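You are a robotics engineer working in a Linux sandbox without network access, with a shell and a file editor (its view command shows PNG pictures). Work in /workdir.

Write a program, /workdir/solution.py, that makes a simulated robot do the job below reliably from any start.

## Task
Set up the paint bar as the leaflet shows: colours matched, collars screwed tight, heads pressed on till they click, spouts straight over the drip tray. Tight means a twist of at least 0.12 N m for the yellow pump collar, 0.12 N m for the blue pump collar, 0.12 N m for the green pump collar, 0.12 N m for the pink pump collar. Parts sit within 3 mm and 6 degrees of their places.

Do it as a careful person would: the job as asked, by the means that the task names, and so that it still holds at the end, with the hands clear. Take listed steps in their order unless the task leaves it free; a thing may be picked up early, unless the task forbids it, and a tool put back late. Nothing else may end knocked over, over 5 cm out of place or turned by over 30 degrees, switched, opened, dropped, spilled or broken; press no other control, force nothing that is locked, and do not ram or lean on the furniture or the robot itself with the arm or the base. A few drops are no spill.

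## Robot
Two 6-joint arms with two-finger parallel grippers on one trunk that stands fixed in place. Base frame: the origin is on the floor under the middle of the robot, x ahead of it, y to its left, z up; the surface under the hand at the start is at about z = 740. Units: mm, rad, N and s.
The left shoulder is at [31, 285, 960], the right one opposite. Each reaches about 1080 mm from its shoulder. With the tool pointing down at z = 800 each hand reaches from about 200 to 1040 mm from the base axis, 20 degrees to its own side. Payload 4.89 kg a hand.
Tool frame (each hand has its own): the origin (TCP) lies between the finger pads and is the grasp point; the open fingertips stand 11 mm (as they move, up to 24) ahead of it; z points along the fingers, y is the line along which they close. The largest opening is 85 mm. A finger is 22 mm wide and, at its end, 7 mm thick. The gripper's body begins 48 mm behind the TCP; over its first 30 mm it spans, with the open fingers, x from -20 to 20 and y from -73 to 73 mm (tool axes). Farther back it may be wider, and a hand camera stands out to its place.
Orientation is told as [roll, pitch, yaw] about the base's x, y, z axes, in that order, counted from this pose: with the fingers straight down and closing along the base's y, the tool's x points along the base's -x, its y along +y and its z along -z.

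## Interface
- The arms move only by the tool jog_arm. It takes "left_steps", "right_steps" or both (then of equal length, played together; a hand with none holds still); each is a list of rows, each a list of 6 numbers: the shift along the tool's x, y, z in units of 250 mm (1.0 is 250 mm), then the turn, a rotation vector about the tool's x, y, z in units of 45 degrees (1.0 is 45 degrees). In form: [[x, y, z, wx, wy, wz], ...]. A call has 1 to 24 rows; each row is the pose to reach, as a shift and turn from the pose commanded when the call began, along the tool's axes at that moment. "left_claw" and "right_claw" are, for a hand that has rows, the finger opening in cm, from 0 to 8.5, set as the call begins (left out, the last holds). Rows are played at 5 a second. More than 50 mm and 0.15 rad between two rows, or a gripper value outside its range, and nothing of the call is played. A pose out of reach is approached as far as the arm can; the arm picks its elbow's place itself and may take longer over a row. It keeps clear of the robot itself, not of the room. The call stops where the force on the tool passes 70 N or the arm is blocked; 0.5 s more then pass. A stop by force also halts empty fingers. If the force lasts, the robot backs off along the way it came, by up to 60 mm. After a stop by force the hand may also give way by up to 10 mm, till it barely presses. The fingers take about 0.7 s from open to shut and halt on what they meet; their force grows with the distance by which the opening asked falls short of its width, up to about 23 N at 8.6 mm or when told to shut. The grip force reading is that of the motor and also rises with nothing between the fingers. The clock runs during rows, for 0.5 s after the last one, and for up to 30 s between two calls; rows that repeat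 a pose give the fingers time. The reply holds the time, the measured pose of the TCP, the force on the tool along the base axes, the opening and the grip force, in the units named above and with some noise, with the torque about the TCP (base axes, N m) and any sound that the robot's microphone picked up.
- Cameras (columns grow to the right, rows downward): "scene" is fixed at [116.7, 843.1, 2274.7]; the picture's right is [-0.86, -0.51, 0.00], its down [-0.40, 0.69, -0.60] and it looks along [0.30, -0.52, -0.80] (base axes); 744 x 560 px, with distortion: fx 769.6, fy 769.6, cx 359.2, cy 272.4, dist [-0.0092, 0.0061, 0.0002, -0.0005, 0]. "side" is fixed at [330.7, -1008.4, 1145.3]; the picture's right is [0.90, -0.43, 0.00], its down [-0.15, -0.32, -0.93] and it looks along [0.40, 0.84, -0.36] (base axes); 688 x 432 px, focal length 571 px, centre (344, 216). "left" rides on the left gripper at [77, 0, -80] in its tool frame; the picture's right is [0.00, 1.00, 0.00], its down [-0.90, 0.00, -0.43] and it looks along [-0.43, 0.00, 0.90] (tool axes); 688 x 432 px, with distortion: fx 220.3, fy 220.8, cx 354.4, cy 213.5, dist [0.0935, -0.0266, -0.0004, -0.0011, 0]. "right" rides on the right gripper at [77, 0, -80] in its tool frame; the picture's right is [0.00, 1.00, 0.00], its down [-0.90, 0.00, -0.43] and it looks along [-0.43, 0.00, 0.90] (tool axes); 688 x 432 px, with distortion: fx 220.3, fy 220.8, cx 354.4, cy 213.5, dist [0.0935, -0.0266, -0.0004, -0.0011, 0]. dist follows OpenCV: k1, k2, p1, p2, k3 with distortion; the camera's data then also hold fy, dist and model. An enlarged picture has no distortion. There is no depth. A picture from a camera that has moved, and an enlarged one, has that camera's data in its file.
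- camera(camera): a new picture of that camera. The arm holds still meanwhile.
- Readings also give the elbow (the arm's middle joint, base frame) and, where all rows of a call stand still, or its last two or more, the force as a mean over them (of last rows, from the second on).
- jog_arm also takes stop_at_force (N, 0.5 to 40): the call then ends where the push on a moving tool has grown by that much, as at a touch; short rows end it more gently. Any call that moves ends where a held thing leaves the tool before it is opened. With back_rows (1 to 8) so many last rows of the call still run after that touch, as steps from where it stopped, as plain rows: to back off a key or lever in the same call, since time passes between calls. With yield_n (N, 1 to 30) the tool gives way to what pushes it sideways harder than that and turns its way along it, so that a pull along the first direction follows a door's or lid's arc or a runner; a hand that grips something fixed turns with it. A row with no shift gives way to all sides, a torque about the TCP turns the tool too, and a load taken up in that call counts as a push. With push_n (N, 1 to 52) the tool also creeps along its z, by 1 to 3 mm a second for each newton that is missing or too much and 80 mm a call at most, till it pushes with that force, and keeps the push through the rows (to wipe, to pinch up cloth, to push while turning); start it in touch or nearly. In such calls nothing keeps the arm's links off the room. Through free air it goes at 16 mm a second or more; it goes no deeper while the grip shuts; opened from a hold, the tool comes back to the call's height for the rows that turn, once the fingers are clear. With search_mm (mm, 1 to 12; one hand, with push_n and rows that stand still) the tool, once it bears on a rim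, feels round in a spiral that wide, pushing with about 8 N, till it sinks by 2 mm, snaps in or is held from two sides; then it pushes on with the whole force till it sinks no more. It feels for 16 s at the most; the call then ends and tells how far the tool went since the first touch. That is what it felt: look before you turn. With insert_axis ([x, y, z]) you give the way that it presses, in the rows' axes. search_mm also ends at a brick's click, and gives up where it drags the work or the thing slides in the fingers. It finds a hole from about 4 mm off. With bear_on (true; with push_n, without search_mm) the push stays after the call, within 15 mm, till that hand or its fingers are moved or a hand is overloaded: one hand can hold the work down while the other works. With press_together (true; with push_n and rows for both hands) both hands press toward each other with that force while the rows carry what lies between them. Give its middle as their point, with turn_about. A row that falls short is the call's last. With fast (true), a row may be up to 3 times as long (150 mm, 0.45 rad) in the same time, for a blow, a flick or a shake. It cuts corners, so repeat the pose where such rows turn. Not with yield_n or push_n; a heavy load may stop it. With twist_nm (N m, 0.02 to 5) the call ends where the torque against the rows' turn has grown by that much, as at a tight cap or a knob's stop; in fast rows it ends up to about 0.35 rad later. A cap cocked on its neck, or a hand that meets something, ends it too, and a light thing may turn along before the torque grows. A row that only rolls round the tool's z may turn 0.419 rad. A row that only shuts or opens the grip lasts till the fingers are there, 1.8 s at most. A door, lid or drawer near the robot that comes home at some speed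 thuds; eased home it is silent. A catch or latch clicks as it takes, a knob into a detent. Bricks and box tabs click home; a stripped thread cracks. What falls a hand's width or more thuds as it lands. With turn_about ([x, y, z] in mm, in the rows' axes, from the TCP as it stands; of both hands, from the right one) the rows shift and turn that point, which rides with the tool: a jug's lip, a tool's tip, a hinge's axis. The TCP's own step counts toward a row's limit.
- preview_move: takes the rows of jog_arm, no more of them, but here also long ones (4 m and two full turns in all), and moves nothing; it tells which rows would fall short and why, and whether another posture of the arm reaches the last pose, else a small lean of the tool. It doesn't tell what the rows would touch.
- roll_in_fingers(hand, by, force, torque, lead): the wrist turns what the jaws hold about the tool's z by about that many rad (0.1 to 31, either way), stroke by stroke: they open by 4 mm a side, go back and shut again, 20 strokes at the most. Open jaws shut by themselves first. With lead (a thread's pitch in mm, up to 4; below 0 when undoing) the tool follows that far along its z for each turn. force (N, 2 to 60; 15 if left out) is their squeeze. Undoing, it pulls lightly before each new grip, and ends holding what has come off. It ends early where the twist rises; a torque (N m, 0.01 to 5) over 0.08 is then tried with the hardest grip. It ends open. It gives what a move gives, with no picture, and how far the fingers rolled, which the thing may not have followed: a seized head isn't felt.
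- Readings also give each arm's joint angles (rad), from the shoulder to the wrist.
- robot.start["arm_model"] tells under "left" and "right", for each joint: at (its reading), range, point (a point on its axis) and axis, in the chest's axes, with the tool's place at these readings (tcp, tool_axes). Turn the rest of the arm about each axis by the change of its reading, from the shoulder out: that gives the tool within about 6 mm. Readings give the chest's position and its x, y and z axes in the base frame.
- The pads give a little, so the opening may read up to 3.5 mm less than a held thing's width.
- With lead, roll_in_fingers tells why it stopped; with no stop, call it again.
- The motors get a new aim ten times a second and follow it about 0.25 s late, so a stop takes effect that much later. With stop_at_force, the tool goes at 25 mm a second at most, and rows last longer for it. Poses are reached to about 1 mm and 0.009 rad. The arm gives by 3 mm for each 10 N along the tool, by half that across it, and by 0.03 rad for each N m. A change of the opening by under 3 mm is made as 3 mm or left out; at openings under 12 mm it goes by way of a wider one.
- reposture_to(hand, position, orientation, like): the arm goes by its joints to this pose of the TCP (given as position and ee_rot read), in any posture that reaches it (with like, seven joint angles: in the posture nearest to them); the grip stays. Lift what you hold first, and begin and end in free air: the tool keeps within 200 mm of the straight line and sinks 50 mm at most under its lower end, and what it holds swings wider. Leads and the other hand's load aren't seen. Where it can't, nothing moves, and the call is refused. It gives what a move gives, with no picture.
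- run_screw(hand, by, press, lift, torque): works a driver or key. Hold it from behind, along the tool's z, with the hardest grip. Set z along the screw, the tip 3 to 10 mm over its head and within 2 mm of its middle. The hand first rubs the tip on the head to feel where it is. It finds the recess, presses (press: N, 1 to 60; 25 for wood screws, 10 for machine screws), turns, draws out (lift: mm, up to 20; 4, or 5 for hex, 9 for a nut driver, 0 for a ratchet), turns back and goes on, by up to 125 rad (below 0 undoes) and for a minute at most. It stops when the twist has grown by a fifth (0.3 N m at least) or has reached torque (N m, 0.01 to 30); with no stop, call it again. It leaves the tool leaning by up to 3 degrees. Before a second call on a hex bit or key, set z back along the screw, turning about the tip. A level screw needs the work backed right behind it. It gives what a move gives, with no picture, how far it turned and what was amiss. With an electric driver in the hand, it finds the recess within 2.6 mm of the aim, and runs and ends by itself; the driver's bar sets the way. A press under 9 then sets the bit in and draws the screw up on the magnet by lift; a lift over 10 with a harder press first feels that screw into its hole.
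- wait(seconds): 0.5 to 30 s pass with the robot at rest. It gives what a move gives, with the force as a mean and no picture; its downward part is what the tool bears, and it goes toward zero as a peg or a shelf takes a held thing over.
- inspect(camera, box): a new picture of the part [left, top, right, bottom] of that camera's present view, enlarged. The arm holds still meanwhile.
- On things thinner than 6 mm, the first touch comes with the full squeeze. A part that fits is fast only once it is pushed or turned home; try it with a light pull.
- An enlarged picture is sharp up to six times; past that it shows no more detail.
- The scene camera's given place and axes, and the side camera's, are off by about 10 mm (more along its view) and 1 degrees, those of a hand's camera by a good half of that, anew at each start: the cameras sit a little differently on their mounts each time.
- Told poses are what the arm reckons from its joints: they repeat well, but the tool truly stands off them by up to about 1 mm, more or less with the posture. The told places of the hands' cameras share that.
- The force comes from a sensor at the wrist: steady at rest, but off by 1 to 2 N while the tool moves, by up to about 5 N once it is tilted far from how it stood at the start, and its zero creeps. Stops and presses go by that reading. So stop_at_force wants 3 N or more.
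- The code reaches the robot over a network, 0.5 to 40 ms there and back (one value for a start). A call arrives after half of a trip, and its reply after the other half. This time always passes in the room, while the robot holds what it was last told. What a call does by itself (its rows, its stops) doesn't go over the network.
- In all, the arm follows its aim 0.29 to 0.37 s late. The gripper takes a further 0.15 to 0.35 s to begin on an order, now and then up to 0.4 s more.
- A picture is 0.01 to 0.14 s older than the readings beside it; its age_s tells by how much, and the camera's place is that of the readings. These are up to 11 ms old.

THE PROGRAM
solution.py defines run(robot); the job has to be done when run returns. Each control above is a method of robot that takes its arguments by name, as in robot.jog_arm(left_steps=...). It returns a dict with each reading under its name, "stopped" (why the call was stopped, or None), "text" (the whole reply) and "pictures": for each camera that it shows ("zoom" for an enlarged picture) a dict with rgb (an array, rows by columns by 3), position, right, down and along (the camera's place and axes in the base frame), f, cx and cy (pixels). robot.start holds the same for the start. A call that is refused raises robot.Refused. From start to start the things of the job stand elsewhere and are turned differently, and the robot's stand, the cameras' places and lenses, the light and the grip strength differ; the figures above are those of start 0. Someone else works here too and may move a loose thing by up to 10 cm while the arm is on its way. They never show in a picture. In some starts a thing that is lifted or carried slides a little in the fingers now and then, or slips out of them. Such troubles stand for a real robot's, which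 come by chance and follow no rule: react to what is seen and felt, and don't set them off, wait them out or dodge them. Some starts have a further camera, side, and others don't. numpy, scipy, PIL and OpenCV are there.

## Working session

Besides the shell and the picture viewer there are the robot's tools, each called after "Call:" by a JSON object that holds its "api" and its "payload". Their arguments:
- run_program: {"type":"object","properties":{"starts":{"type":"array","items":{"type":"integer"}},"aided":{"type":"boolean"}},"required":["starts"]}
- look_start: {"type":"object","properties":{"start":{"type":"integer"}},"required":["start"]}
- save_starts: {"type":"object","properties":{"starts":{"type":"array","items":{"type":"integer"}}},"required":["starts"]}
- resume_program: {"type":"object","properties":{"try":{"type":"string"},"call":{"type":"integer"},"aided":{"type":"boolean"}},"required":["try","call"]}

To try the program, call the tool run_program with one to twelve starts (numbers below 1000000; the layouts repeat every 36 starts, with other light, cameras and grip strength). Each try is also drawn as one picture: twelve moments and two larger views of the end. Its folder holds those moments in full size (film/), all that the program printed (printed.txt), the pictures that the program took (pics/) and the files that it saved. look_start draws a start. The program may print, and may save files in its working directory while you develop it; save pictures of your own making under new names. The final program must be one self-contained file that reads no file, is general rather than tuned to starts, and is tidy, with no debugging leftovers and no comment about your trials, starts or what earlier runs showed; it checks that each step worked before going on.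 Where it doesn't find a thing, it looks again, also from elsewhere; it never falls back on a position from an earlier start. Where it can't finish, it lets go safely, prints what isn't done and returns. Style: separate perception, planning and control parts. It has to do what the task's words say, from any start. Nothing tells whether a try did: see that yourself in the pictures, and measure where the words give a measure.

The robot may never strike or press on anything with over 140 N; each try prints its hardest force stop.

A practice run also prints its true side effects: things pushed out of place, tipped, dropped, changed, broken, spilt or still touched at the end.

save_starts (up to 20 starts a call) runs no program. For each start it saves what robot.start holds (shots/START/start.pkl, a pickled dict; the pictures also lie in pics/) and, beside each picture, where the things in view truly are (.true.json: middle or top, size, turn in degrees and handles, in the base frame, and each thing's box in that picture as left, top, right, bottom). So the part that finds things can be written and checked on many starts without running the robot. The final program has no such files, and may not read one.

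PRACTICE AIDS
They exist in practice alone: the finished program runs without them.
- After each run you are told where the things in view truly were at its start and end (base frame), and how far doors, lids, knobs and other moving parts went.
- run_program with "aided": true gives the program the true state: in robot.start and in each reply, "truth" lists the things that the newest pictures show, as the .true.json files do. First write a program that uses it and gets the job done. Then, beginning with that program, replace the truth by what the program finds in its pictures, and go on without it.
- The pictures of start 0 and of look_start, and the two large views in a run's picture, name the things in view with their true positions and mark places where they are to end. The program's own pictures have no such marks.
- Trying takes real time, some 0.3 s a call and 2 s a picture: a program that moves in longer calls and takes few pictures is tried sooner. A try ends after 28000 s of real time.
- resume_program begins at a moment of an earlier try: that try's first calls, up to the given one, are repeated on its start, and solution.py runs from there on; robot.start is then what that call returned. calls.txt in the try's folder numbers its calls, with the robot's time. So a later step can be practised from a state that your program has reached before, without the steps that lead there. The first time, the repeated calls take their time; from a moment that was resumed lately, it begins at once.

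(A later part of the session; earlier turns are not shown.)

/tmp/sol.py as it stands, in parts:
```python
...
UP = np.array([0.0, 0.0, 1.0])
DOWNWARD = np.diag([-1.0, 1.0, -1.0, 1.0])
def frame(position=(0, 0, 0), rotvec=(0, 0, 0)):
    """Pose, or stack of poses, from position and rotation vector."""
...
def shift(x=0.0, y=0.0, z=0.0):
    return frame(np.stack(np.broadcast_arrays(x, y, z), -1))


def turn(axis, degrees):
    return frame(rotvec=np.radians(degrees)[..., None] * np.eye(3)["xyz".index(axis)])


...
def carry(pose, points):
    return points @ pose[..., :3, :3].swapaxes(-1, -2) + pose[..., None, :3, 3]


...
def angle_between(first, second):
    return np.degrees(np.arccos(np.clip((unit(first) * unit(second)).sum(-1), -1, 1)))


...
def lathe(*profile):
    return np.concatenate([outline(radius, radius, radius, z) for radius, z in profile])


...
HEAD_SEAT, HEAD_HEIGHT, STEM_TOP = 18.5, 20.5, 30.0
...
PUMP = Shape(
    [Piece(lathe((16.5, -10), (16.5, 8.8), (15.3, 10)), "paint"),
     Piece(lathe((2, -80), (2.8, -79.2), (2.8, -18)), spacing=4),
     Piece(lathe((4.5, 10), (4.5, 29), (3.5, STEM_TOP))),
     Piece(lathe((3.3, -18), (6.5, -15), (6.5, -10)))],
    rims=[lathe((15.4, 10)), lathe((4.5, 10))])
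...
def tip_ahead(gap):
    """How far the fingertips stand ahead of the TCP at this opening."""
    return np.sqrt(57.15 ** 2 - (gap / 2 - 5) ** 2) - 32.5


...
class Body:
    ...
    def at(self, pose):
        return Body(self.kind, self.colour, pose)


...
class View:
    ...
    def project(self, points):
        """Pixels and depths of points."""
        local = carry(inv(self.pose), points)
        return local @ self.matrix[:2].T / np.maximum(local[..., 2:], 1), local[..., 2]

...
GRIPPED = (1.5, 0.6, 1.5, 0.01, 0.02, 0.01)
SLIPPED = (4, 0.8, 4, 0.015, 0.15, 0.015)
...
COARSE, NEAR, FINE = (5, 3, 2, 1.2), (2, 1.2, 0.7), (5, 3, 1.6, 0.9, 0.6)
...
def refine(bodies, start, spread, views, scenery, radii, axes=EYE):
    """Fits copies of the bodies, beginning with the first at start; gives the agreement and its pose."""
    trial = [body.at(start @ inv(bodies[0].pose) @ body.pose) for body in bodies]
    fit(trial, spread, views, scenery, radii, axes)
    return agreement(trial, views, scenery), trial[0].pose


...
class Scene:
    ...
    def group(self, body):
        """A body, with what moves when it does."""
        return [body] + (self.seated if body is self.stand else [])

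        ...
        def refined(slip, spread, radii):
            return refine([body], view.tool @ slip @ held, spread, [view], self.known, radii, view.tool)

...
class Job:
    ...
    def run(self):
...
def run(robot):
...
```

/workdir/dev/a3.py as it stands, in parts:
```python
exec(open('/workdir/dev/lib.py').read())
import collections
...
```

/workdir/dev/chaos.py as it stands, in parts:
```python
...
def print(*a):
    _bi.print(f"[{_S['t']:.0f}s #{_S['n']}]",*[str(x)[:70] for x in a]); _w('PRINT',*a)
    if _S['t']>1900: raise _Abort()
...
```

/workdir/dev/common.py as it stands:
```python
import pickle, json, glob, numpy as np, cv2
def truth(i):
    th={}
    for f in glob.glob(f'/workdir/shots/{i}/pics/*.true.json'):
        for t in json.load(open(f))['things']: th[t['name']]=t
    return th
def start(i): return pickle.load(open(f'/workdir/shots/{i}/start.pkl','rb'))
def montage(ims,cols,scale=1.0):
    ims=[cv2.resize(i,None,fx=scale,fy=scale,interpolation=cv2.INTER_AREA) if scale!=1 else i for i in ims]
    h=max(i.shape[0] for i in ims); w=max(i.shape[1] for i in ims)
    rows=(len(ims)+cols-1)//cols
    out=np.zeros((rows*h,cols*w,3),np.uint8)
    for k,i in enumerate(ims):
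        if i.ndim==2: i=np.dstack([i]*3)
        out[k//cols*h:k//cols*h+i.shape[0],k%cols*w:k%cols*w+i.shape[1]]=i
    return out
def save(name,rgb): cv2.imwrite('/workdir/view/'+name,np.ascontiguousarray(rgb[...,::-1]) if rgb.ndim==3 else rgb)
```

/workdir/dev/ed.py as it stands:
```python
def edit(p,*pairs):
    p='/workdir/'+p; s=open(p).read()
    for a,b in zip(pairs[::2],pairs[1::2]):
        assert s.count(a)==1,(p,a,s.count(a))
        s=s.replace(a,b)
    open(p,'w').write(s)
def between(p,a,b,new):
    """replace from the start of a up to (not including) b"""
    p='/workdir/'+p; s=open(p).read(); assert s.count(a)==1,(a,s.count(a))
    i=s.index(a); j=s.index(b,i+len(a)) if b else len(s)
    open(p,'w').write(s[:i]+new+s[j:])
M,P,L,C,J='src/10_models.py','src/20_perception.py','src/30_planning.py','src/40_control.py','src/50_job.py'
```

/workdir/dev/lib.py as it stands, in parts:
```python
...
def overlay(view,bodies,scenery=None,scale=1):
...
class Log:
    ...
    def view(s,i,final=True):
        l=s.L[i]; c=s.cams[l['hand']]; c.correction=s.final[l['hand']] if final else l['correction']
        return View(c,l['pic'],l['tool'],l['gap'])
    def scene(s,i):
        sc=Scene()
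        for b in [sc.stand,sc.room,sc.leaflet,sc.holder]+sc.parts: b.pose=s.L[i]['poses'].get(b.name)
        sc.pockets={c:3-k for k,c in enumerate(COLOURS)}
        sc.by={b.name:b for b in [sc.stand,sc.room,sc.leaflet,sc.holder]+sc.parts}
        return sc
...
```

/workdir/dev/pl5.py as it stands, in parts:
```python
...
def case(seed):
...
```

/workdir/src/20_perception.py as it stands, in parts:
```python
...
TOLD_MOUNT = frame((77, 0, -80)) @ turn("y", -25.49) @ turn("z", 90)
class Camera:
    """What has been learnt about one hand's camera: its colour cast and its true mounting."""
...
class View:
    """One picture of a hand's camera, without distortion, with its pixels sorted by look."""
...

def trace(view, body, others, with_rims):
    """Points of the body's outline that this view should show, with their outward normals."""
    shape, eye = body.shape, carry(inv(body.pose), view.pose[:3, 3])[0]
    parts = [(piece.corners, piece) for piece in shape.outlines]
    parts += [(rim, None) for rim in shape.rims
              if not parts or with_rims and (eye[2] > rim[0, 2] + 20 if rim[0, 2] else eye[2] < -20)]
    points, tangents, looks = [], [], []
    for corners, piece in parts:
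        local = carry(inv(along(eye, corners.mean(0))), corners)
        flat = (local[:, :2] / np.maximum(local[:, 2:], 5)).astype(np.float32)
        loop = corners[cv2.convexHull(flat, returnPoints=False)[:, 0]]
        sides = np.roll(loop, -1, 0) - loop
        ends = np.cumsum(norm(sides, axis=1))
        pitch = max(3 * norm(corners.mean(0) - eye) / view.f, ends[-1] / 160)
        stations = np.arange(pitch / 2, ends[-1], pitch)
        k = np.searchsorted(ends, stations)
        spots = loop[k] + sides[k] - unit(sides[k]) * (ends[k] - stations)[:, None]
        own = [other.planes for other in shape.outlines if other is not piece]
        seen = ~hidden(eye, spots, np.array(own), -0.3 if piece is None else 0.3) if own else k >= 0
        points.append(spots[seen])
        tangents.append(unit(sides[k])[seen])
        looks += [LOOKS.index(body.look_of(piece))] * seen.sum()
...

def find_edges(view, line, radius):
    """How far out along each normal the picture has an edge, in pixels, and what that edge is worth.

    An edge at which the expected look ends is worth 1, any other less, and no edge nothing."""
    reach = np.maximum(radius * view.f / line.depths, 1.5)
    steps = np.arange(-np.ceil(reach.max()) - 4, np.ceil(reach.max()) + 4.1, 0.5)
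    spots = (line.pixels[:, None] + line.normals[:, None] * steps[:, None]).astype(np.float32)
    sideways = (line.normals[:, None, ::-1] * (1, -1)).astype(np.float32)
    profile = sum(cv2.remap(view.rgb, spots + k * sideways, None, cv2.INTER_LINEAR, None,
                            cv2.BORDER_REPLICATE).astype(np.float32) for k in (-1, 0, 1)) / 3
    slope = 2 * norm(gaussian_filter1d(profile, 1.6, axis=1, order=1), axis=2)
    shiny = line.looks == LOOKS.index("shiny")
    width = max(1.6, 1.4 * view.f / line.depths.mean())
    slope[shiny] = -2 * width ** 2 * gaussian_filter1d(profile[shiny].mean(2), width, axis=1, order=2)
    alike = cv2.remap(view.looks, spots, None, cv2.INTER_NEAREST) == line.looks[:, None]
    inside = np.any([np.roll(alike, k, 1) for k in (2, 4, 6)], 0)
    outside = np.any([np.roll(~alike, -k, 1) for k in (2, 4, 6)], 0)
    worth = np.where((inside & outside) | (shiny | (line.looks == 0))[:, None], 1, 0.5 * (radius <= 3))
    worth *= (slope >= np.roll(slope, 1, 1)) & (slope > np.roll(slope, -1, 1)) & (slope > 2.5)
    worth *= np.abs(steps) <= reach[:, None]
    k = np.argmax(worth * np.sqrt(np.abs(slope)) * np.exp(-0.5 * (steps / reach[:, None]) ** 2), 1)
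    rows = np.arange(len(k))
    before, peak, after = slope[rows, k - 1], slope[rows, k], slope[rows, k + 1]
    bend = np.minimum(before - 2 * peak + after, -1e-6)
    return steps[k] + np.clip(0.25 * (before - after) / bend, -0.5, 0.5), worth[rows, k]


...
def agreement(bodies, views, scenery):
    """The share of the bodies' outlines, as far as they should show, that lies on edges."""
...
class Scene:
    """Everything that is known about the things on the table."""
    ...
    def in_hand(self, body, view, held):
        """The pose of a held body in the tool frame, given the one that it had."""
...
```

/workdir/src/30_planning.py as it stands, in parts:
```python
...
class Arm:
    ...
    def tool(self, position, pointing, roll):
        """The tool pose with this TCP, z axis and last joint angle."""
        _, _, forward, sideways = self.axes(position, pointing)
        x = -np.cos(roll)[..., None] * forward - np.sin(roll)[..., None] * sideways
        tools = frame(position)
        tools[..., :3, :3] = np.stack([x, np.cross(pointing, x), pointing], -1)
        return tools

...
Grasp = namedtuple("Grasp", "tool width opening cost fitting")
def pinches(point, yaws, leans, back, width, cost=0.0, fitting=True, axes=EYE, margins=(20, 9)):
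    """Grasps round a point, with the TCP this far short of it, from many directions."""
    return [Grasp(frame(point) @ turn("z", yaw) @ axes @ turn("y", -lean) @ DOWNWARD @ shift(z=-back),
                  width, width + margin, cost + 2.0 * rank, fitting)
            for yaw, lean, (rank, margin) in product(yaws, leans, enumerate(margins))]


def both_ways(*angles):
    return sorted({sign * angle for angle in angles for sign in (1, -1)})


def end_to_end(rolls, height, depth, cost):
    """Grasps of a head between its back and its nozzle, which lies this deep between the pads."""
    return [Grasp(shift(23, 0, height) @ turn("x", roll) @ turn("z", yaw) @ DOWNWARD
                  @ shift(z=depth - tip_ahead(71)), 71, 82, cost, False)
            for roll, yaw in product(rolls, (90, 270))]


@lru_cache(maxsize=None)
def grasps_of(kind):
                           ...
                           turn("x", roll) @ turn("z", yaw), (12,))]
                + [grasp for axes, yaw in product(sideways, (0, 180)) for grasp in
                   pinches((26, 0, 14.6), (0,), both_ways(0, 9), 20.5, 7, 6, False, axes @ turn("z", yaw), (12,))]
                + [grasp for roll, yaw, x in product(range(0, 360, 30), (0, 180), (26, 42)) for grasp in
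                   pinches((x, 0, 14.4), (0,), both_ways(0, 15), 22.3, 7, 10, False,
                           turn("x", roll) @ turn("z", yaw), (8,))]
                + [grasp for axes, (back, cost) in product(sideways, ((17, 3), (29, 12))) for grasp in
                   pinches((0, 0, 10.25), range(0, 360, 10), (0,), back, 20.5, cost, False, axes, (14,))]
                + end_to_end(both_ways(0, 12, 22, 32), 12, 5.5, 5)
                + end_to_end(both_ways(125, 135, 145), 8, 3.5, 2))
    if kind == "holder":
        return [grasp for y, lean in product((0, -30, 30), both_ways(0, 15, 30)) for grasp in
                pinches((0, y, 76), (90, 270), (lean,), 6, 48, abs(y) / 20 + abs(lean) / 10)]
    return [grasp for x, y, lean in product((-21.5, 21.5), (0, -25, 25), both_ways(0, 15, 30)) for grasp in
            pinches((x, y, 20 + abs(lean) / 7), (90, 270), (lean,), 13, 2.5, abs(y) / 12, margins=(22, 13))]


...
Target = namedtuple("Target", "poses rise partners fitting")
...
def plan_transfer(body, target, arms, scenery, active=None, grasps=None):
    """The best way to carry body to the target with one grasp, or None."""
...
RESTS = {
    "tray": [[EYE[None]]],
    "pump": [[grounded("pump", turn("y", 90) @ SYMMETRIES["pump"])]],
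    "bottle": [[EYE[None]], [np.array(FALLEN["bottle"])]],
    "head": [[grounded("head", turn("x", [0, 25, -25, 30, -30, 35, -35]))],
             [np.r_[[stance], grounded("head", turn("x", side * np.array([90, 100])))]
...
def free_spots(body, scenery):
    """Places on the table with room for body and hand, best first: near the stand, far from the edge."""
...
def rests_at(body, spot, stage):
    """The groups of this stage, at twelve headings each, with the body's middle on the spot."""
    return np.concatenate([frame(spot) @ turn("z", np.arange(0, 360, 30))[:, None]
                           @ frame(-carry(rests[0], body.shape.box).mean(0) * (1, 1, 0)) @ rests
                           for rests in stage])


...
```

```bash
cd /workdir && for d in runs/02[0-6]_* runs/01[5-9]_*; do [ -f $d/trace.txt ] && awk -v d=$d '/left the tool/ && !/PRINT/ {s=$0; getline; getline; printf "%s | %s | %s\n", substr(d,6), substr(s,1,85), $0}' $d/trace.txt; done | sed -E 's/  +/ /g' | cut -c1-170; ls -d runs/02[0-6]_* runs/01[5-9]_* | wc -l
```

```text
022_start72 | 355.5 #183 > r 20 [839.8, -549.6, 895.0] [ -0.3 -0.4 -29.7] F [0.3, -0.8, -0.3] | 355.5 #183 recover yellow pump
022_start79 | 607.1 #304 > r 20 [645.2, 178.7, 937.8] [ 0.2 -0.2 5.7] F [0.3, 0.0, -0.3] Tz 0. | 607.1 #304 recover tray
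022_start85 | 88.9 # 45 > l 5 [559.0, 169.6, 863.5] [ 0. 0.1 41.5] F [0.1, 0.3, -0.6] Tz -0 | 88.9 # 45 recover yellow bottle
022_start89 | 108.2 # 60 > l 15 [676.3, 180.3, 963.8] [ 0.2 -0.2 9.2] F [-0.2, -0.1, -0.5] Tz | 108.2 # 60 recover yellow bottle
022_start90 | 176.8 # 93 > l 2 [530.5, -38.5, 788.7] [ 0. 14.8 119.9] F [-0.8, -0.3, 0.2] T | 179.2 # 94 > l 7 {'stop_at_force': 3.5} [530.7, -38.8, 765.7] [ 0. 14.8 119.
022_start90 | 742.4 #393 > l 14 [651.9, -59.7, 910.3] [ -0.3 0.1 -24.2] F [-0.7, -0.6, -0.1] | 742.4 #393 recover blue head
023_start73 | 677.2 #359 > r 19 [674.0, -369.7, 931.5] [ -0.1 -0.3 -59.1] F [0.2, 0.6, -0.5] T | 677.2 #359 recover blue head
025_start110 | 107.6 # 59 > l 5 [613.9, 394.9, 862.5] [ 0. -0.1 12.7] F [-0.2, -0.5, -0.5] Tz | 107.6 # 59 recover green bottle
025_start110 | 639.6 #338 > r 5 [496.1, -443.6, 815.7] [-0.1 -0.3 37.5] F [0.0, -0.6, -0.1] Tz | 639.6 #338 recover blue head
025_start116 | 788.7 #366 > l 15 [751.9, 8.6, 819.3] [ -0.1 0. -90. ] F [-0.2, 0.0, 1.1] Tz 0 | 788.7 #366 recover tray
025_start120 | 94.7 # 45 > l 5 [606.5, 566.6, 862.3] [-0.2 0. 54.8] F [-0.1, 0.2, -0.1] Tz - | 94.7 # 45 recover blue bottle
025_start129 | 162.1 # 88 > l 5 [729.7, 263.0, 862.2] [ -0.2 23.9 120.9] F [0.3, -0.4, -0.3] T | 162.1 # 88 recover pink bottle
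026_start133 | 63.6 # 31 > l 5 [781.5, 598.6, 863.0] [ 0.1 0.2 34.3] F [0.4, 0.4, 0.2] Tz -0. | 63.6 # 31 recover green bottle
026_start133 | 161.4 # 87 > l 5 [927.4, 125.0, 863.3] [ 0.2 -12. -35.5] F [0.5, -1.3, -0.3] T | 161.4 # 87 recover pink bottle
026_start135 | 92.1 # 46 > l 14 [884.4, 233.8, 868.2] [-0.4 0. 37.2] F [-0.7, -0.2, -0.4] Tz | 92.1 # 46 recover yellow bottle
026_start135 | 536.4 #283 > r 7 [937.8, -503.3, 794.3] [ 0.1 0.7 -24.2] F [-0.1, -0.1, 0.7] | 536.4 #283 recover pink pump
026_start136 | 636.1 #327 > l 5 [662.9, 298.8, 823.6] [-0.2 -0.2 0.2] F [0.3, -0.2, -0.3] Tz 0 | 636.1 #327 recover tray
026_start140 | 320.0 #153 > r 20 [545.0, 160.0, 896.8] [-0.1 -0.3 -0.2] F [0.9, 0.8, -0.4] Tz 0 | 320.0 #153 recover green pump
015_start16 | 68.9 # 33 > r 20 [520.5, -268.0, 904.0] [ -5.9 -22. 23. ] F [-0.2, 0.0, 0.1] Tz | 68.9 # 33 recover yellow head
015_start30 | 470.8 #238 > l 5 [567.4, 102.1, 787.9] [-1.2 -2.7 63.9] F [0.2, 0.2, 0.2] Tz -0.0 | 470.8 #238 recover blue head
016_start30 | 813.5 #324 > l 20 [480.2, -10.2, 819.6] [ 8.8 -5.9 -127.7] F [-0.1, 1.1, 0.7] | 813.5 #324 recover pink head
017_start21 | 662.1 #332 > l 19 [900.6, 290.5, 939.6] [ 0. -0.2 50.6] F [-0.2, 0.8, -0.8] Tz 0 | 662.1 #332 recover tray
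017_start5 | 737.7 #360 > l 14 [701.2, -83.4, 820.8] [ -0.3 -30.2 -90. ] F [0.2, 0.5, 1.0] Tz | 737.7 #360 recover tray
017_start5 | 869.8 #443 > r 20 [540.0, -477.4, 917.1] [ 0.3 0.2 -174.6] F [0.8, 0.1, 0.2] | 869.8 #443 recover blue head
018_start16 | 146.4 # 79 > l 5 [660.2, 268.4, 863.0] [-0.3 0.1 65.2] F [0.1, 0.1, -0.5] Tz 0. | 146.4 # 79 recover green bottle
018_start16 | 193.9 #106 > l 5 [655.8, -237.0, 812.2] [ -0.4 54. 102.8] F [-0.1, -2.5, -1.8] | 193.9 #106 recover blue pump
018_start16 | 556.8 #285 > r 2 [536.8, 30.0, 788.9] [ -0.1 -14.7 29.7] F [-0.3, -0.1, 0.3] Tz | 559.3 #286 > r 7 {'stop_at_force': 3.5} [536.6, 29.9, 765.8] [ -0.1 -14.7 
018_start16 | 775.4 #398 > r 20 [865.1, -232.0, 903.3] [ 0.2 -0.1 74.3] F [0.9, 0.4, -0.3] Tz - | 775.4 #398 recover pink head
018_start25 | 91.4 # 46 > l 15 [785.9, 431.8, 964.1] [ 0.4 0. 45.4] F [-0.1, 0.6, -0.7] Tz 0 | 91.4 # 46 recover blue bottle
018_start25 | 134.8 # 72 > l 5 [927.1, 127.1, 863.7] [ -0.1 -12. -35.1] F [-0.4, 0.5, -0.6] T | 134.8 # 72 recover pink bottle
018_start25 | 160.0 # 86 > l 18 [923.6, 126.0, 994.7] [ 0. 12.2 145.5] F [-0.3, 0.9, -0.5] T | 160.0 # 86 recover pink bottle
018_start4 | 419.8 #213 > r 18 [503.0, 27.6, 898.3] [-0.4 0.1 28.7] F [-0.1, -0.2, -0.5] Tz | 419.8 #213 recover blue pump
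019_start25 | 62.7 # 31 > l 5 [780.1, 598.5, 863.2] [ 0.2 0.1 33.1] F [-0.2, -0.3, -1.6] Tz | 62.7 # 31 recover green bottle
019_start25 | 137.9 # 74 > l 5 [950.0, 454.2, 863.0] [ 0. -12.1 14.8] F [0.3, 0.5, -1.7] Tz | 137.9 # 74 recover yellow bottle
74
```

```bash
cd /workdir && cat > dev/pl6.py <<'E'
exec(open('/workdir/dev/pl5.py').read().split("if __name__=='__main__':\n  for seed")[0])
def e2e(rolls,height,depth,offs,cost=8):
    return [Grasp(shift(23,0,height)@turn('x',roll)@turn('z',yaw)@DOWNWARD@shift(x,0,depth-tip_ahead(71)),71,82,cost,False) for roll,yaw,x in product(rolls,(90,270),offs)]
FAM={'B':[g for lean in both_ways(135,150,165,180) for g in pinches((0,0,abs(lean)/7-22),both_ways(60,90,120),(lean,),18,24,6,False,margins=(10,))],
 'A1':e2e(both_ways(0,12,22,32,42),12,5.5,(-6,6)),
 'A2':e2e(both_ways(12,22,32,42),14,3.5,(-6,0,6)),
 'A3':e2e(both_ways(60,75,90,105,120),11,2,(-5,0,5)),
 'A4':e2e(both_ways(135,150,165,180),8,3.5,(-6,0,6)),
 'S':[g for axes in (turn('x',90),turn('x',-90)) for g in pinches((0,0,10.25),range(0,360,15),(0,),31,20.5,12,False,axes,(7,))],
}
for seed in map(int,sys.argv[1:]):
    j,h,d=case(seed); spot=free_spots(h,j.scene.known)[0]
    poses=np.concatenate([rests_at(h,spot,s).reshape(-1,4,4) for s in RESTS['head']])
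    res={k:plan_transfer(h,Target(poses,40,(),False),j.arms,j.scene.known,None,g) for k,g in FAM.items()}
    print(seed,d,(inv(j.scene.stand.pose)@h.pose)[:3,3].round(),{k:round(p.cost) for k,p in res.items() if p},flush=True)
E
python dev/pl6.py 1 3 4 5 6 11 12 17 18 19 20 25 28 33 35 36 37 39
```

```text
1 ('up', 95, 0, 1) [-38.  12.  11.] {'A1': 15, 'A2': 13}
3 ('up', 79, 0, 2) [-42.  59.  11.] {'A2': 15}
4 ('over', 102, 0, 2) [-36. -17.  31.] {'B': 22}
5 ('over', 95, 0, 2) [ -43. -113.   31.] {}
6 ('side', 93, 0, 3) [ -30. -123.   24.] {}
11 ('side', 64, 24, 2) [-42. 112.  23.] {'A3': 19}
12 ('side', 89, 0, 2) [-29.  37.  24.] {}
17 ('up', 91, 0, 3) [ -32. -121.   11.] {}
18 ('over', 136, 27, 2) [-35.  -6.  35.] {'B': 28}
19 ('over', 52, 21, 2) [-37. -23.  35.] {'B': 30}
20 ('up', 84, 0, 3) [-28.  49.  11.] {'A2': 17}
25 ('up', 101, 0, 3) [-32. -95.  11.] {'A2': 17}
28 ('up', 101, 0, 1) [-29.   8.  11.] {'A2': 17}
33 ('over', 103, 0, 2) [ -31. -120.   31.] {}
35 ('up', 90, 0, 1) [-30.  78.  11.] {}
36 ('over', 97, 0, 2) [-30. -63.  31.] {'B': 21}
37 ('side', 116, 21, 1) [-43. -79.  23.] {'S': 26}
39 ('over', 107, 0, 3) [-40. 110.  31.] {}
```

```bash
cd /workdir && python - <<'E'
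exec(open('dev/ed.py').read())
between(L,'def end_to_end(','@lru_cache','''def end_to_end(rolls, height, depth, cost, offsets=(0,)):
    """Grasps of a head between its back and its nozzle, which lies this deep between the pads."""
    return [Grasp(shift(23, 0, height) @ turn("x", roll) @ turn("z", yaw) @ DOWNWARD
                  @ shift(offset, 0, depth - tip_ahead(71)), 71, 82, cost, False)
            for roll, yaw, offset in product(rolls, (90, 270), offsets)]


''')
edit(L,'''                + end_to_end(both_ways(0, 12, 22, 32), 12, 5.5, 5)
''','''                + [grasp for lean in both_ways(135, 150, 165, 180) for grasp in
                   pinches((0, 0, abs(lean) / 7 - 22), both_ways(60, 90, 120), (lean,), 18, 24, 8, False,
                           margins=(10,))]
                + end_to_end(both_ways(0, 12, 22, 32), 12, 5.5, 5)
                + end_to_end(both_ways(12, 22, 32, 42), 14, 3.5, 12, (-6, 0, 6))
''')
E
cat dev/reg_collect.py dev/reg_inhand.py; ls -la /tmp/*.pkl; du -sh runs; df -h /workdir | tail -1
```

```text
# collects logged views by use into small pickles for regression
from lib import *
import re
out={'in_hand':[],'confirm':[]}
for r in sorted(glob.glob('/workdir/runs/0*_start*/log.pkl')):
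    run=r.split('/')[-2]
    if int(run[:3])<17 or run[:3] in('020','021'): continue
    L=pickle.load(open(r,'rb')); idx={l['n']:i for i,l in enumerate(L)}
    first={}
    for l in L: first.setdefault(l['hand'],l)
    seen=set()
    for line in open(f'/workdir/runs/{run}/trace.txt'):
        m=re.match(r' *[\d.]+ # *(\d+) +in_hand (\w+ \w+)',line)
        if m and int(m.group(1)) in idx:
            l=L[idx[int(m.group(1))]]
            out['in_hand'].append((run,l['n'],m.group(2),l,first[l['hand']]['pic']))
print(len(out['in_hand']))
pickle.dump(out['in_hand'],open('/tmp/inhand.pkl','wb'))
from lib import *
kind=sys.argv[1]; tag=sys.argv[2]
if len(sys.argv)>3: exec(open(sys.argv[3]).read())
D=pickle.load(open('/tmp/inhand.pkl','rb')); R=[]
def dec(p): p=dict(p); p['rgb']=cv2.imdecode(p['rgb'],1); return p
for run,n,name,l,p0 in D:
    if kind not in name: continue
    cam=Camera(dec(p0)); cam.correction=l['correction']; v=View(cam,dec(l['pic']),l['tool'],l['gap'])
    sc=Scene(); by={b.name:b for b in [sc.stand,sc.room,sc.leaflet,sc.holder]+sc.parts}
    for k,b in by.items(): b.pose=l['poses'].get(k)
    b=by[name]; held=l['load'][1]; h=sc.in_hand(b,v,held); P=v.tool@h
    t=[x for x in l['truth'] if b.colour in x['name'] and {'pump':'collar'}.get(b.kind,b.kind) in x['name']][0]
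    c=carry(P,np.array({'bottle':(0,0,49.5),'pump':(0,0,-25),'head':(23.5,0,10.2)}[b.kind],float))[0]
    q=agreement([b.at(P)],[v],sc.known)
    R.append((run,n,norm((c-t['centre'])[:2]),abs(c[2]-t['centre'][2]),abs(angle_between(P[:3,2],UP)-t['tilt']),q,mismatch(b,P,v.tool@held)))
A=np.array([r[2:] for r in R]); print(tag,kind,len(R),'median',np.median(A,0),'p95',np.percentile(A,95,axis=0),'q p5 %.2f'%np.percentile(A[:,3],5))
for r in R:
    if r[2]>2.6 or r[4]>3.5: print('  ',r[0],r[1],np.array(r[2:]))
-rw-r--r-- 1 agent agent 236101959 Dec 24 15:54 /tmp/inhand.pkl
-rw-r--r-- 1 agent agent    712800 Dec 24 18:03 /tmp/rows.pkl
-rw-r--r-- 1 agent agent  43213293 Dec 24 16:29 /tmp/trays.pkl
8.1G	runs
/dev/vda        252G   10G   72G  13% /
```

```bash
cd /workdir/dev && python - <<'E'
s=open('reg_collect.py').read()
s=s.replace("if m and int(m.group(1)) in idx:","if m and int(m.group(1)) in idx and (len(sys.argv)<2 or sys.argv[1] in m.group(2)):")
s=s.replace("if int(run[:3])<17 or","if int(run[:3])<17 or int(run[:3]) in (28,29,30) or")
open('reg_collect.py','w').write(s)
E
python reg_collect.py pump && time python reg_inhand.py pump base
```

```text
402
base pump 402 median [0.82 0.49 0.46 0.86 1.38] p95 [2.26 1.74 2.67 0.95 2.71] q p5 0.78
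   017_start21 111 [1.41 0.24 4.96 0.84 1.68]
   018_start16 284 [0.77 2.01 4.78 0.88 1.39]
   019_start45 191 [2.62 0.38 1.03 0.87 1.2 ]
   022_start82 276 [1.61 0.72 4.79 0.9  1.27]
   022_start85 197 [1.12 1.74 4.86 0.87 1.24]
   022_start87 92 [1.26 0.11 3.76 0.84 0.92]
   022_start89 193 [1.03 0.46 3.68 0.83 1.08]
   022_start90 154 [1.11 1.2  4.02 0.88 1.57]
   023_start106 143 [ 5.58  5.34 10.62  0.82  0.4 ]
   023_start106 149 [5.94 4.71 9.82 0.83 0.21]
   023_start73 151 [3.58 0.67 0.34 0.8  1.91]
   025_start113 142 [2.92 0.35 1.   0.94 1.65]
   025_start113 222 [4.45 1.31 0.81 0.9  0.85]
   025_start113 239 [3.21 0.79 0.5  0.82 1.31]
   025_start113 326 [3.73 0.98 0.64 0.9  5.02]
   025_start116 119 [1.13 0.92 5.15 0.67 1.78]
   025_start119 307 [2.63 0.91 0.16 0.77 2.33]
   025_start129 217 [0.56 0.54 3.75 0.91 0.77]
   025_start129 287 [2.68 1.01 3.82 0.78 0.49]
   026_start137 302 [2.99 0.78 0.47 0.86 1.72]
   027_start142 149 [ 4.07  3.03  9.17  0.86 15.06]
   027_start142 155 [3.25 2.82 9.87 0.8  0.49]
   027_start142 161 [3.41 2.95 9.75 0.82 0.53]
   027_start142 248 [2.69 0.67 0.69 0.81 1.77]
real	1m26.804s
user	1m25.659s
sys	0m0.710s
```

```bash
cd /workdir/dev && cat > reg2.py <<'E'
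# pump in hand: from the true-ish pose and from perturbed ones
from lib import *
src=open('/workdir/src/20_perception.py').read()
tag=sys.argv[1]
if 'rim' in tag: PUMP.rims=PUMP.rims+[lathe((3.5,STEM_TOP))]
if 'cap' in tag:
    a=src.index('def trace('); b=src.index('def find_edges'); exec(src[a:b].replace('ends[-1] / 160','ends[-1] / (70 if body.kind=="pump" else 160)'))
D=pickle.load(open('/tmp/inhand.pkl','rb')); R=[]; rng=np.random.default_rng(0)
def dec(p): p=dict(p); p['rgb']=cv2.imdecode(p['rgb'],1); return p
for k,(run,n,name,l,p0) in enumerate(D):
    held=l['load'][1]; eye=carry(inv(held),TOLD_MOUNT[:3,3])[0]; va=angle_between(eye,UP)
    sl=rng.choice([-1,1])*rng.uniform(6,20); dx=rng.uniform(-4,4,2)
    if (run,n) in(('023_start106',143),('023_start106',149),('027_start142',155),('027_start142',161)) or run=='025_start113': continue
    if va>35 and k%4: continue
    cam=Camera(dec(p0)); cam.correction=l['correction']; v=View(cam,dec(l['pic']),l['tool'],l['gap'])
    sc=Scene(); by={b.name:b for b in [sc.stand,sc.room,sc.leaflet,sc.holder]+sc.parts}
    for kk,b in by.items(): b.pose=l['poses'].get(kk)
    b=by[name]; t=[x for x in l['truth'] if b.colour in x['name'] and 'collar' in x['name']][0]
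    row=[va]
    pads=held[:3,3]*(1,0,1)
    for h0 in (held,frame(pads+(dx[0],0,dx[1]))@turn('y',sl)@frame(-pads)@held):
        P=v.tool@sc.in_hand(b,v,h0); c=carry(P,np.array((0,0,-25.)))[0]
        row+=[norm((c-t['centre'])[:2]),abs(angle_between(P[:3,2],UP)-t['tilt']),agreement([b.at(P)],[v],sc.known)]
    R.append((run,n,row))
A=np.array([r[2] for r in R]); print(tag,len(R),'near-axis',(A[:,0]<35).sum(),'median',np.median(A,0),'bad same',((A[:,1]>3)|(A[:,2]>6)).sum(),'bad slipped',((A[:,4]>3)|(A[:,5]>6)).sum())
for r in R:
    if max(r[2][1],r[2][4])>3 or max(r[2][2],r[2][5])>6: print('  ',r[0],r[1],np.array(r[2]))
E
(python reg2.py base > /tmp/r_base.txt; python reg2.py cap >/tmp/r_cap.txt) & (python reg2.py rim > /tmp/r_rim.txt;  python reg2.py rimcap > /tmp/r_rimcap.txt); wait; cat /tmp/r_base.txt /tmp/r_rim.txt /tmp/r_cap.txt /tmp/r_rimcap.txt
```

```text
base 133 near-axis 51 median [74.21  0.88  0.44  0.84  1.06  0.45  0.84] bad same 2 bad slipped 17
   017_start22 258 [5.82 2.54 0.04 0.8  5.22 3.47 0.84]
   018_start16 124 [16.01  1.29  0.62  0.84  6.1   9.81  0.83]
   018_start25 131 [94.4   1.04  3.16  0.76  3.14  2.28  0.82]
   018_start29 118 [15.61  1.8   0.48  0.81  4.63  8.92  0.84]
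   019_start47 231 [74.54  0.52  0.47  0.88  7.02  2.79  0.82]
   022_start79 259 [74.27  0.31  0.13  0.84  0.89  8.77  0.75]
   023_start106 137 [15.66  0.49  0.34  0.75  4.43  7.85  0.79]
   023_start73 151 [5.84 3.58 0.34 0.8  2.45 1.28 0.83]
   023_start95 92 [15.57  1.32  0.68  0.82  9.55 11.4   0.84]
   025_start110 104 [15.57  1.72  0.36  0.8   4.57  2.5   0.85]
   025_start110 151 [74.15  0.86  0.38  0.85  8.45  3.66  0.78]
   026_start132 255 [129.08   0.7    0.05   0.94   2.67  12.97   0.83]
   026_start137 166 [129.57   0.77   0.94   0.94   2.42   7.09   0.8 ]
   027_start142 149 [15.68  4.07  9.17  0.86  2.69  7.52  0.82]
   027_start142 248 [5.47 2.69 0.69 0.81 3.15 0.03 0.82]
   027_start143 275 [129.15   0.47   0.02   0.93   0.82   9.56   0.86]
   027_start146 281 [74.58  0.92  0.28  0.85  3.44  0.03  0.85]
   027_start148 149 [74.28  0.57  0.38  0.81  1.05  6.52  0.82]
rim 133 near-axis 51 median [74.21  0.88  0.46  0.83  1.12  0.49  0.84] bad same 1 bad slipped 14
   017_start22 258 [5.82 2.55 0.11 0.8  4.99 2.99 0.89]
   018_start16 124 [16.01  1.32  0.74  0.84  6.19  9.81  0.75]
   018_start25 131 [94.4   1.04  3.16  0.76  3.14  2.28  0.82]
   019_start47 231 [74.54  0.52  0.47  0.88  7.02  2.79  0.82]
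   022_start79 259 [74.27  0.31  0.13  0.84  0.89  8.77  0.75]
   023_start73 151 [5.84 3.61 0.4  0.77 2.47 1.23 0.83]
   025_start110 151 [74.15  0.86  0.38  0.85  8.45  3.66  0.78]
   025_start130 262 [5.81 0.95 1.87 0.79 3.71 2.7  0.8 ]
   026_start132 255 [129.08   0.7    0.05   0.94   2.67  12.97   0.83]
   026_start137 166 [129.57   0.77   0.94   0.94   2.42   7.09   0.8 ]
   027_start142 149 [15.68  2.4   0.19  0.78  5.23 11.21  0.82]
   027_start142 248 [5.47 2.6  0.77 0.73 3.22 0.12 0.79]
   027_start143 275 [129.15   0.47   0.02   0.93   0.82   9.56   0.86]
   027_start146 281 [74.58  0.92  0.28  0.85  3.44  0.03  0.85]
   027_start148 149 [74.28  0.57  0.38  0.81  1.05  6.52  0.82]
cap 133 near-axis 51 median [74.21  0.88  0.44  0.84  1.06  0.45  0.84] bad same 2 bad slipped 17
   017_start22 258 [5.82 2.54 0.04 0.8  5.22 3.47 0.84]
   018_start16 124 [16.01  1.29  0.62  0.84  6.1   9.81  0.83]
   018_start25 131 [94.4   1.04  3.16  0.76  3.14  2.28  0.82]
   018_start29 118 [15.61  1.8   0.48  0.81  4.63  8.92  0.84]
   019_start47 231 [74.54  0.52  0.47  0.88  7.02  2.79  0.82]
   022_start79 259 [74.27  0.31  0.13  0.84  0.89  8.77  0.75]
   023_start106 137 [15.66  0.49  0.34  0.75  4.43  7.85  0.79]
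   023_start73 151 [5.84 3.58 0.34 0.8  2.45 1.28 0.83]
   023_start95 92 [15.57  1.32  0.68  0.82  9.55 11.4   0.84]
   025_start110 104 [15.57  1.72  0.36  0.8   4.57  2.5   0.85]
   025_start110 151 [74.15  0.86  0.38  0.85  8.45  3.66  0.78]
   026_start132 255 [129.08   0.7    0.05   0.94   2.67  12.97   0.83]
   026_start137 166 [129.57   0.77   0.94   0.94   2.42   7.09   0.8 ]
   027_start142 149 [15.68  4.07  9.17  0.86  2.69  7.52  0.82]
   027_start142 248 [5.47 2.69 0.69 0.81 3.15 0.03 0.82]
   027_start143 275 [129.15   0.47   0.02   0.93   0.82   9.56   0.86]
   027_start146 281 [74.58  0.92  0.28  0.85  3.44  0.03  0.85]
   027_start148 149 [74.28  0.57  0.38  0.81  1.05  6.52  0.82]
rimcap 133 near-axis 51 median [74.21  0.88  0.46  0.83  1.12  0.49  0.84] bad same 1 bad slipped 14
   017_start22 258 [5.82 2.55 0.11 0.8  4.99 2.99 0.89]
   018_start16 124 [16.01  1.32  0.74  0.84  6.19  9.81  0.75]
   018_start25 131 [94.4   1.04  3.16  0.76  3.14  2.28  0.82]
   019_start47 231 [74.54  0.52  0.47  0.88  7.02  2.79  0.82]
   022_start79 259 [74.27  0.31  0.13  0.84  0.89  8.77  0.75]
   023_start73 151 [5.84 3.61 0.4  0.77 2.47 1.23 0.83]
   025_start110 151 [74.15  0.86  0.38  0.85  8.45  3.66  0.78]
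   025_start130 262 [5.81 0.95 1.87 0.79 3.71 2.7  0.8 ]
   026_start132 255 [129.08   0.7    0.05   0.94   2.67  12.97   0.83]
   026_start137 166 [129.57   0.77   0.94   0.94   2.42   7.09   0.8 ]
   027_start142 149 [15.68  2.4   0.19  0.78  5.23 11.21  0.82]
   027_start142 248 [5.47 2.6  0.77 0.73 3.22 0.12 0.79]
   027_start143 275 [129.15   0.47   0.02   0.93   0.82   9.56   0.86]
   027_start146 281 [74.58  0.92  0.28  0.85  3.44  0.03  0.85]
   027_start148 149 [74.28  0.57  0.38  0.81  1.05  6.52  0.82]
```

```bash
cd /workdir/dev && cat > a4.py <<'E'
from lib import *
D=pickle.load(open('/tmp/inhand.pkl','rb')); ims=[]
def dec(p): p=dict(p); p['rgb']=cv2.imdecode(p['rgb'],1); return p
W=[('027_start142',149),('018_start16',124),('023_start106',137),('026_start132',255),('019_start47',231),('022_start79',259)]
for run,n,name,l,p0 in D:
    if (run,n) not in W: continue
    held=l['load'][1]
    cam=Camera(dec(p0)); cam.correction=l['correction']; v=View(cam,dec(l['pic']),l['tool'],l['gap'])
    sc=Scene(); by={b.name:b for b in [sc.stand,sc.room,sc.leaflet,sc.holder]+sc.parts}
    for kk,b in by.items(): b.pose=l['poses'].get(kk)
    b=by[name]; q,P=refine([b],v.tool@held,GRIPPED,[v],sc.known,FINE[1:],v.tool)
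    px=v.project(carry(P,PUMP.skin))[0]; c=np.clip((px.min(0)+px.max(0))/2,(150,150),(538,282)); r=150
    im=overlay(v,[b.at(P)],sc.known,scale=2); x,y=(2*(c-r)).astype(int); im=im[y:y+4*r,x:x+4*r].copy(); cv2.putText(im,f'{run} {q:.2f}',(10,30),0,.8,(255,0,0),2); ims.append(im)
save('a4.png',montage(ims,3))
E
python a4.py
```

```text
(no output)
```

View /workdir/view/a4.png

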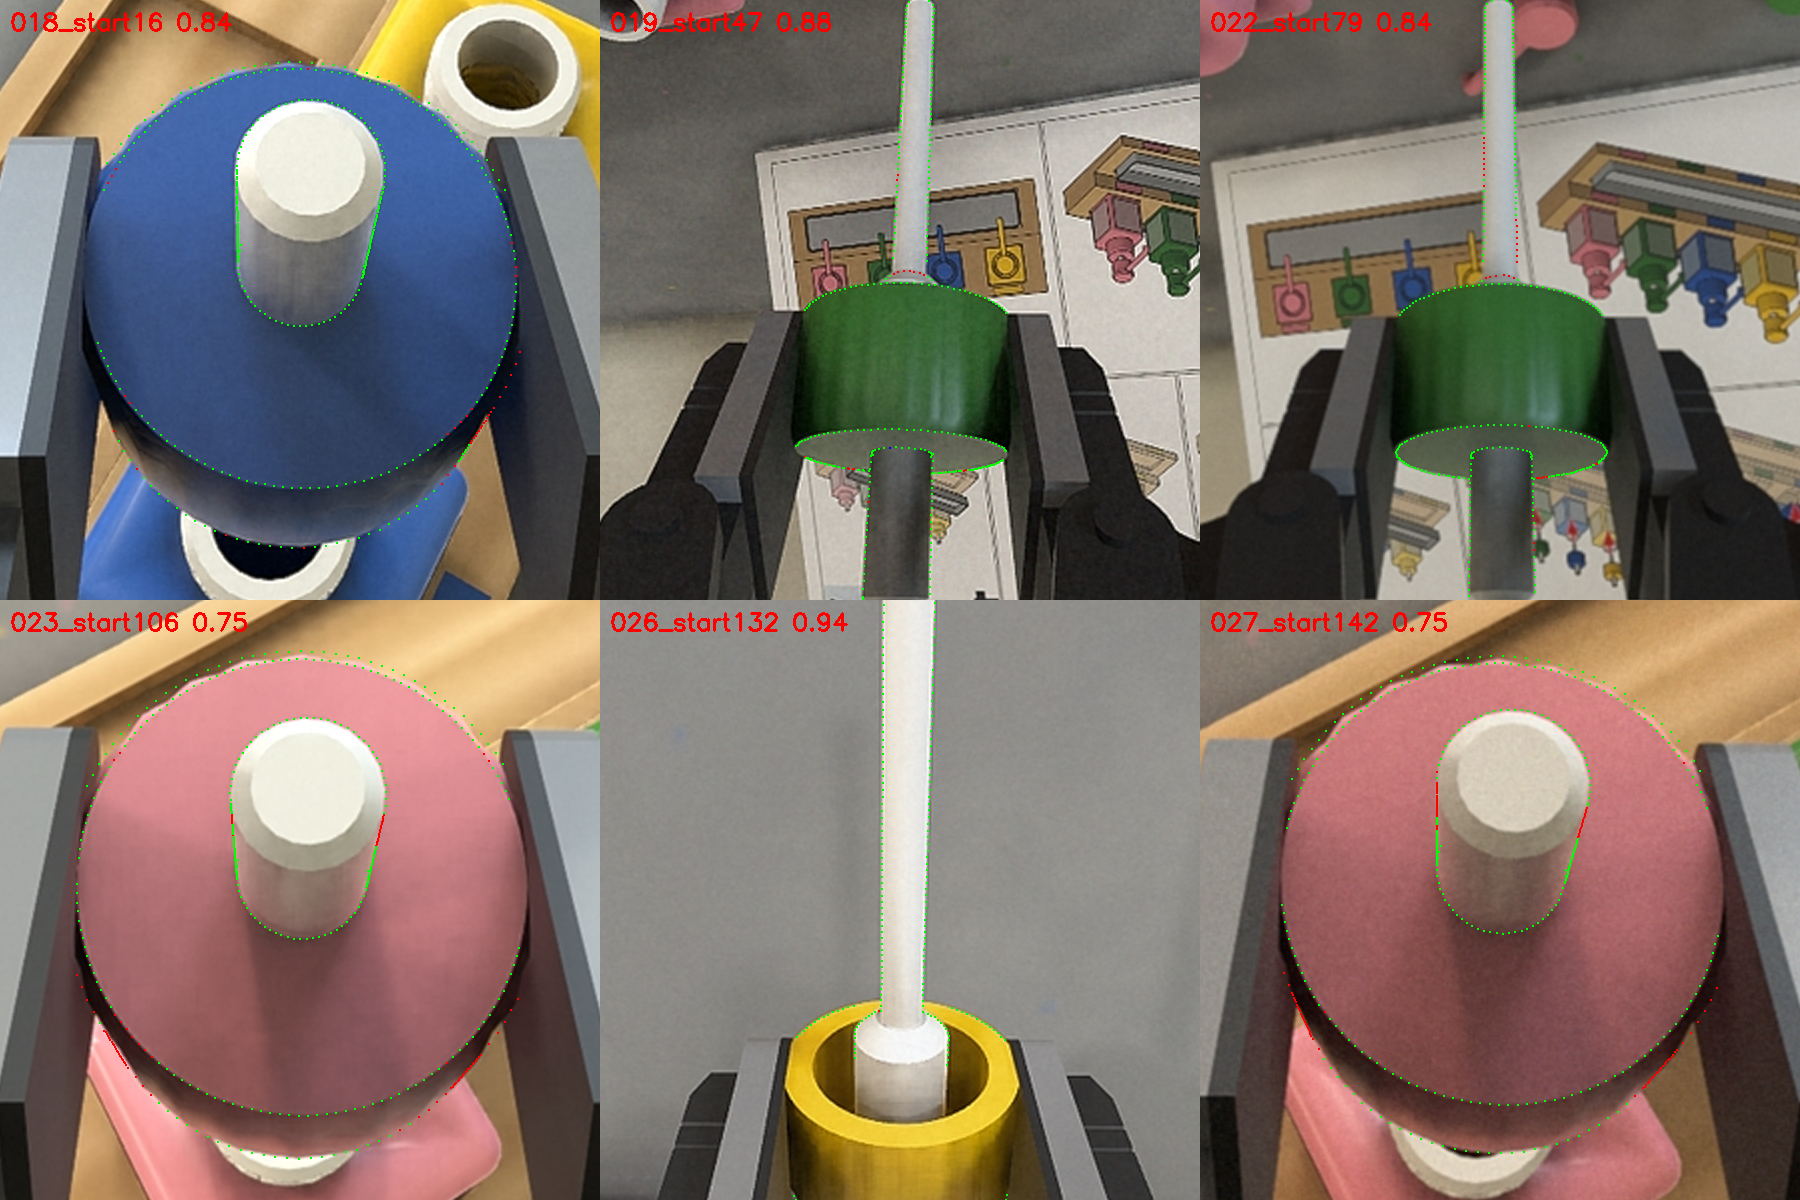

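```bash
cd /workdir/dev && python - <<'E'
s=open('reg2.py').read()
s=s.replace("from lib import *","exec(open('/workdir/dev/lib.py').read())")
a=s.index("if 'cap' in tag"); b=s.index("D=pickle")
s=s[:a]+'''if 'even' in tag:
    a=src.index('def trace('); b=src.index('def find_edges'); t=src[a:b]
    i=t.index("        loop = corners"); j=t.index("        own = [")
    t=t[:i]+"""        hull = cv2.convexHull(flat, returnPoints=False)[:, 0]
        loop = corners[hull]
        sides = np.roll(loop, -1, 0) - loop
        lengths = norm(np.roll(flat[hull], -1, 0) - flat[hull], axis=1) * view.f
        ends = np.cumsum(lengths)
        pitch = max(3, ends[-1] / 160)
        stations = np.arange(pitch / 2, ends[-1], pitch)
        k = np.searchsorted(ends, stations)
        spots = loop[k] + sides[k] * (1 - (ends[k] - stations) / lengths[k])[:, None]
"""+t[j:]
    exec(t)
if 'loose' in tag:
    a=src.index('    def in_hand('); b=src.index('    def base_of'); import textwrap; t=textwrap.dedent(src[a:b])
    t=t.replace("""    if score < 0.8:
""","""    better, slipped = refined(inv(view.tool) @ pose @ inv(held), SLIPPED, FINE)
    if better > score + 0.03:
        score, pose = better, slipped
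    if score < 0.8:
""")
    exec(t); Scene.in_hand=in_hand
'''+s[b:]
open('reg2.py','w').write(s)
E
(python reg2.py even > /tmp/r1.txt; python reg2.py rimloose >/tmp/r2.txt) & (python reg2.py rimeven > /tmp/r3.txt;  python reg2.py rimevenloose > /tmp/r4.txt); wait; cat /tmp/r[1-4].txt
```

```text
even 133 near-axis 51 median [74.21  0.91  0.44  0.84  1.04  0.43  0.85] bad same 1 bad slipped 12
   017_start22 258 [5.82 2.52 0.04 0.77 3.58 0.94 0.84]
   018_start16 124 [16.01  1.29  0.63  0.84  5.96  9.8   0.8 ]
   019_start42 225 [94.1   0.7   0.16  0.87  0.71 14.    0.8 ]
   019_start48 137 [84.22  0.72  2.84  0.89  3.5   1.1   0.91]
   022_start79 259 [74.27  0.29  0.13  0.83  0.83  8.73  0.77]
   023_start73 151 [5.84 3.56 0.35 0.77 2.38 1.39 0.81]
   025_start110 151 [74.15  1.04  0.31  0.85  6.49  7.66  0.77]
   025_start119 233 [50.24  2.4   2.23  0.89  3.3   0.09  0.93]
   026_start132 255 [129.08   0.69   0.07   0.94   2.72  12.98   0.84]
   026_start137 166 [129.57   0.79   0.95   0.94   2.47   7.07   0.81]
   027_start143 275 [129.15   0.47   0.     0.93   0.87   9.55   0.86]
   027_start146 281 [74.58  0.93  0.28  0.84  4.02  0.21  0.85]
   027_start148 149 [74.28  0.55  0.37  0.83  1.17  6.5   0.83]
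rimloose 133 near-axis 51 median [74.21  0.92  0.44  0.84  1.07  0.58  0.84] bad same 2 bad slipped 13
   017_start21 227 [83.96  1.22  0.4   0.81  3.34  6.76  0.73]
   018_start25 131 [94.4   1.06  0.36  0.84  3.14  2.28  0.82]
   019_start47 231 [74.54  0.52  0.47  0.88  3.17  6.01  0.77]
   022_start79 259 [74.27  0.31  0.13  0.84  0.89  8.77  0.75]
   023_start106 137 [15.66  0.57  0.12  0.77  5.9  10.12  0.74]
   023_start106 158 [5.33 0.41 1.43 0.78 0.6  8.43 0.72]
   023_start45 256 [94.55  0.92  0.36  0.84  3.22  1.38  0.77]
   023_start73 151 [5.84 3.61 0.4  0.77 2.47 1.23 0.83]
   023_start91 140 [74.09  0.79  0.45  0.85  1.82  7.97  0.77]
   023_start95 259 [84.09  0.9   0.2   0.86  5.12  3.53  0.81]
   027_start142 149 [15.68  2.4   0.19  0.78  5.23 11.21  0.82]
   027_start142 234 [129.11   0.45   1.08   0.94   0.86   7.99   0.8 ]
   027_start142 248 [5.47 3.13 0.08 0.8  3.28 0.2  0.79]
   027_start148 149 [74.28  0.57  0.38  0.81  1.05  6.52  0.82]
rimeven 133 near-axis 51 median [74.21  0.9   0.46  0.84  1.04  0.44  0.84] bad same 1 bad slipped 12
   017_start22 258 [5.82 2.53 0.07 0.78 4.46 2.26 0.85]
   019_start42 225 [94.1   0.7   0.16  0.87  0.71 14.    0.8 ]
   019_start48 137 [84.22  0.72  2.84  0.89  3.5   1.1   0.91]
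   022_start79 259 [74.27  0.29  0.13  0.83  0.83  8.73  0.77]
   023_start73 151 [5.84 3.59 0.42 0.75 2.47 1.27 0.77]
   025_start110 151 [74.15  1.04  0.31  0.85  6.49  7.66  0.77]
   025_start130 262 [5.81 0.53 1.62 0.69 3.76 2.62 0.83]
   026_start132 255 [129.08   0.69   0.07   0.94   2.72  12.98   0.84]
   026_start137 166 [129.57   0.79   0.95   0.94   2.47   7.07   0.81]
   027_start142 248 [5.47 2.56 0.77 0.76 3.2  0.12 0.76]
   027_start143 275 [129.15   0.47   0.     0.93   0.87   9.55   0.86]
   027_start146 281 [74.58  0.93  0.28  0.84  4.02  0.21  0.85]
   027_start148 149 [74.28  0.55  0.37  0.83  1.17  6.5   0.83]
rimevenloose 133 near-axis 51 median [74.21  0.93  0.45  0.84  1.01  0.5   0.84] bad same 1 bad slipped 7
   017_start2 256 [74.48  1.27  0.38  0.83  3.26  4.31  0.76]
   019_start42 225 [94.1   0.7   0.16  0.87  0.71 14.    0.8 ]
   019_start47 231 [74.54  0.53  0.45  0.89  3.06  5.67  0.79]
   022_start79 259 [74.27  0.29  0.13  0.83  0.83  8.73  0.77]
   023_start45 256 [94.55  1.08  0.68  0.83  3.5   1.52  0.8 ]
   023_start73 151 [5.84 3.59 0.42 0.75 2.47 1.27 0.77]
   027_start142 248 [5.47 2.56 0.77 0.76 3.27 0.19 0.76]
   027_start148 149 [74.28  0.55  0.37  0.83  1.17  6.5   0.83]
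```

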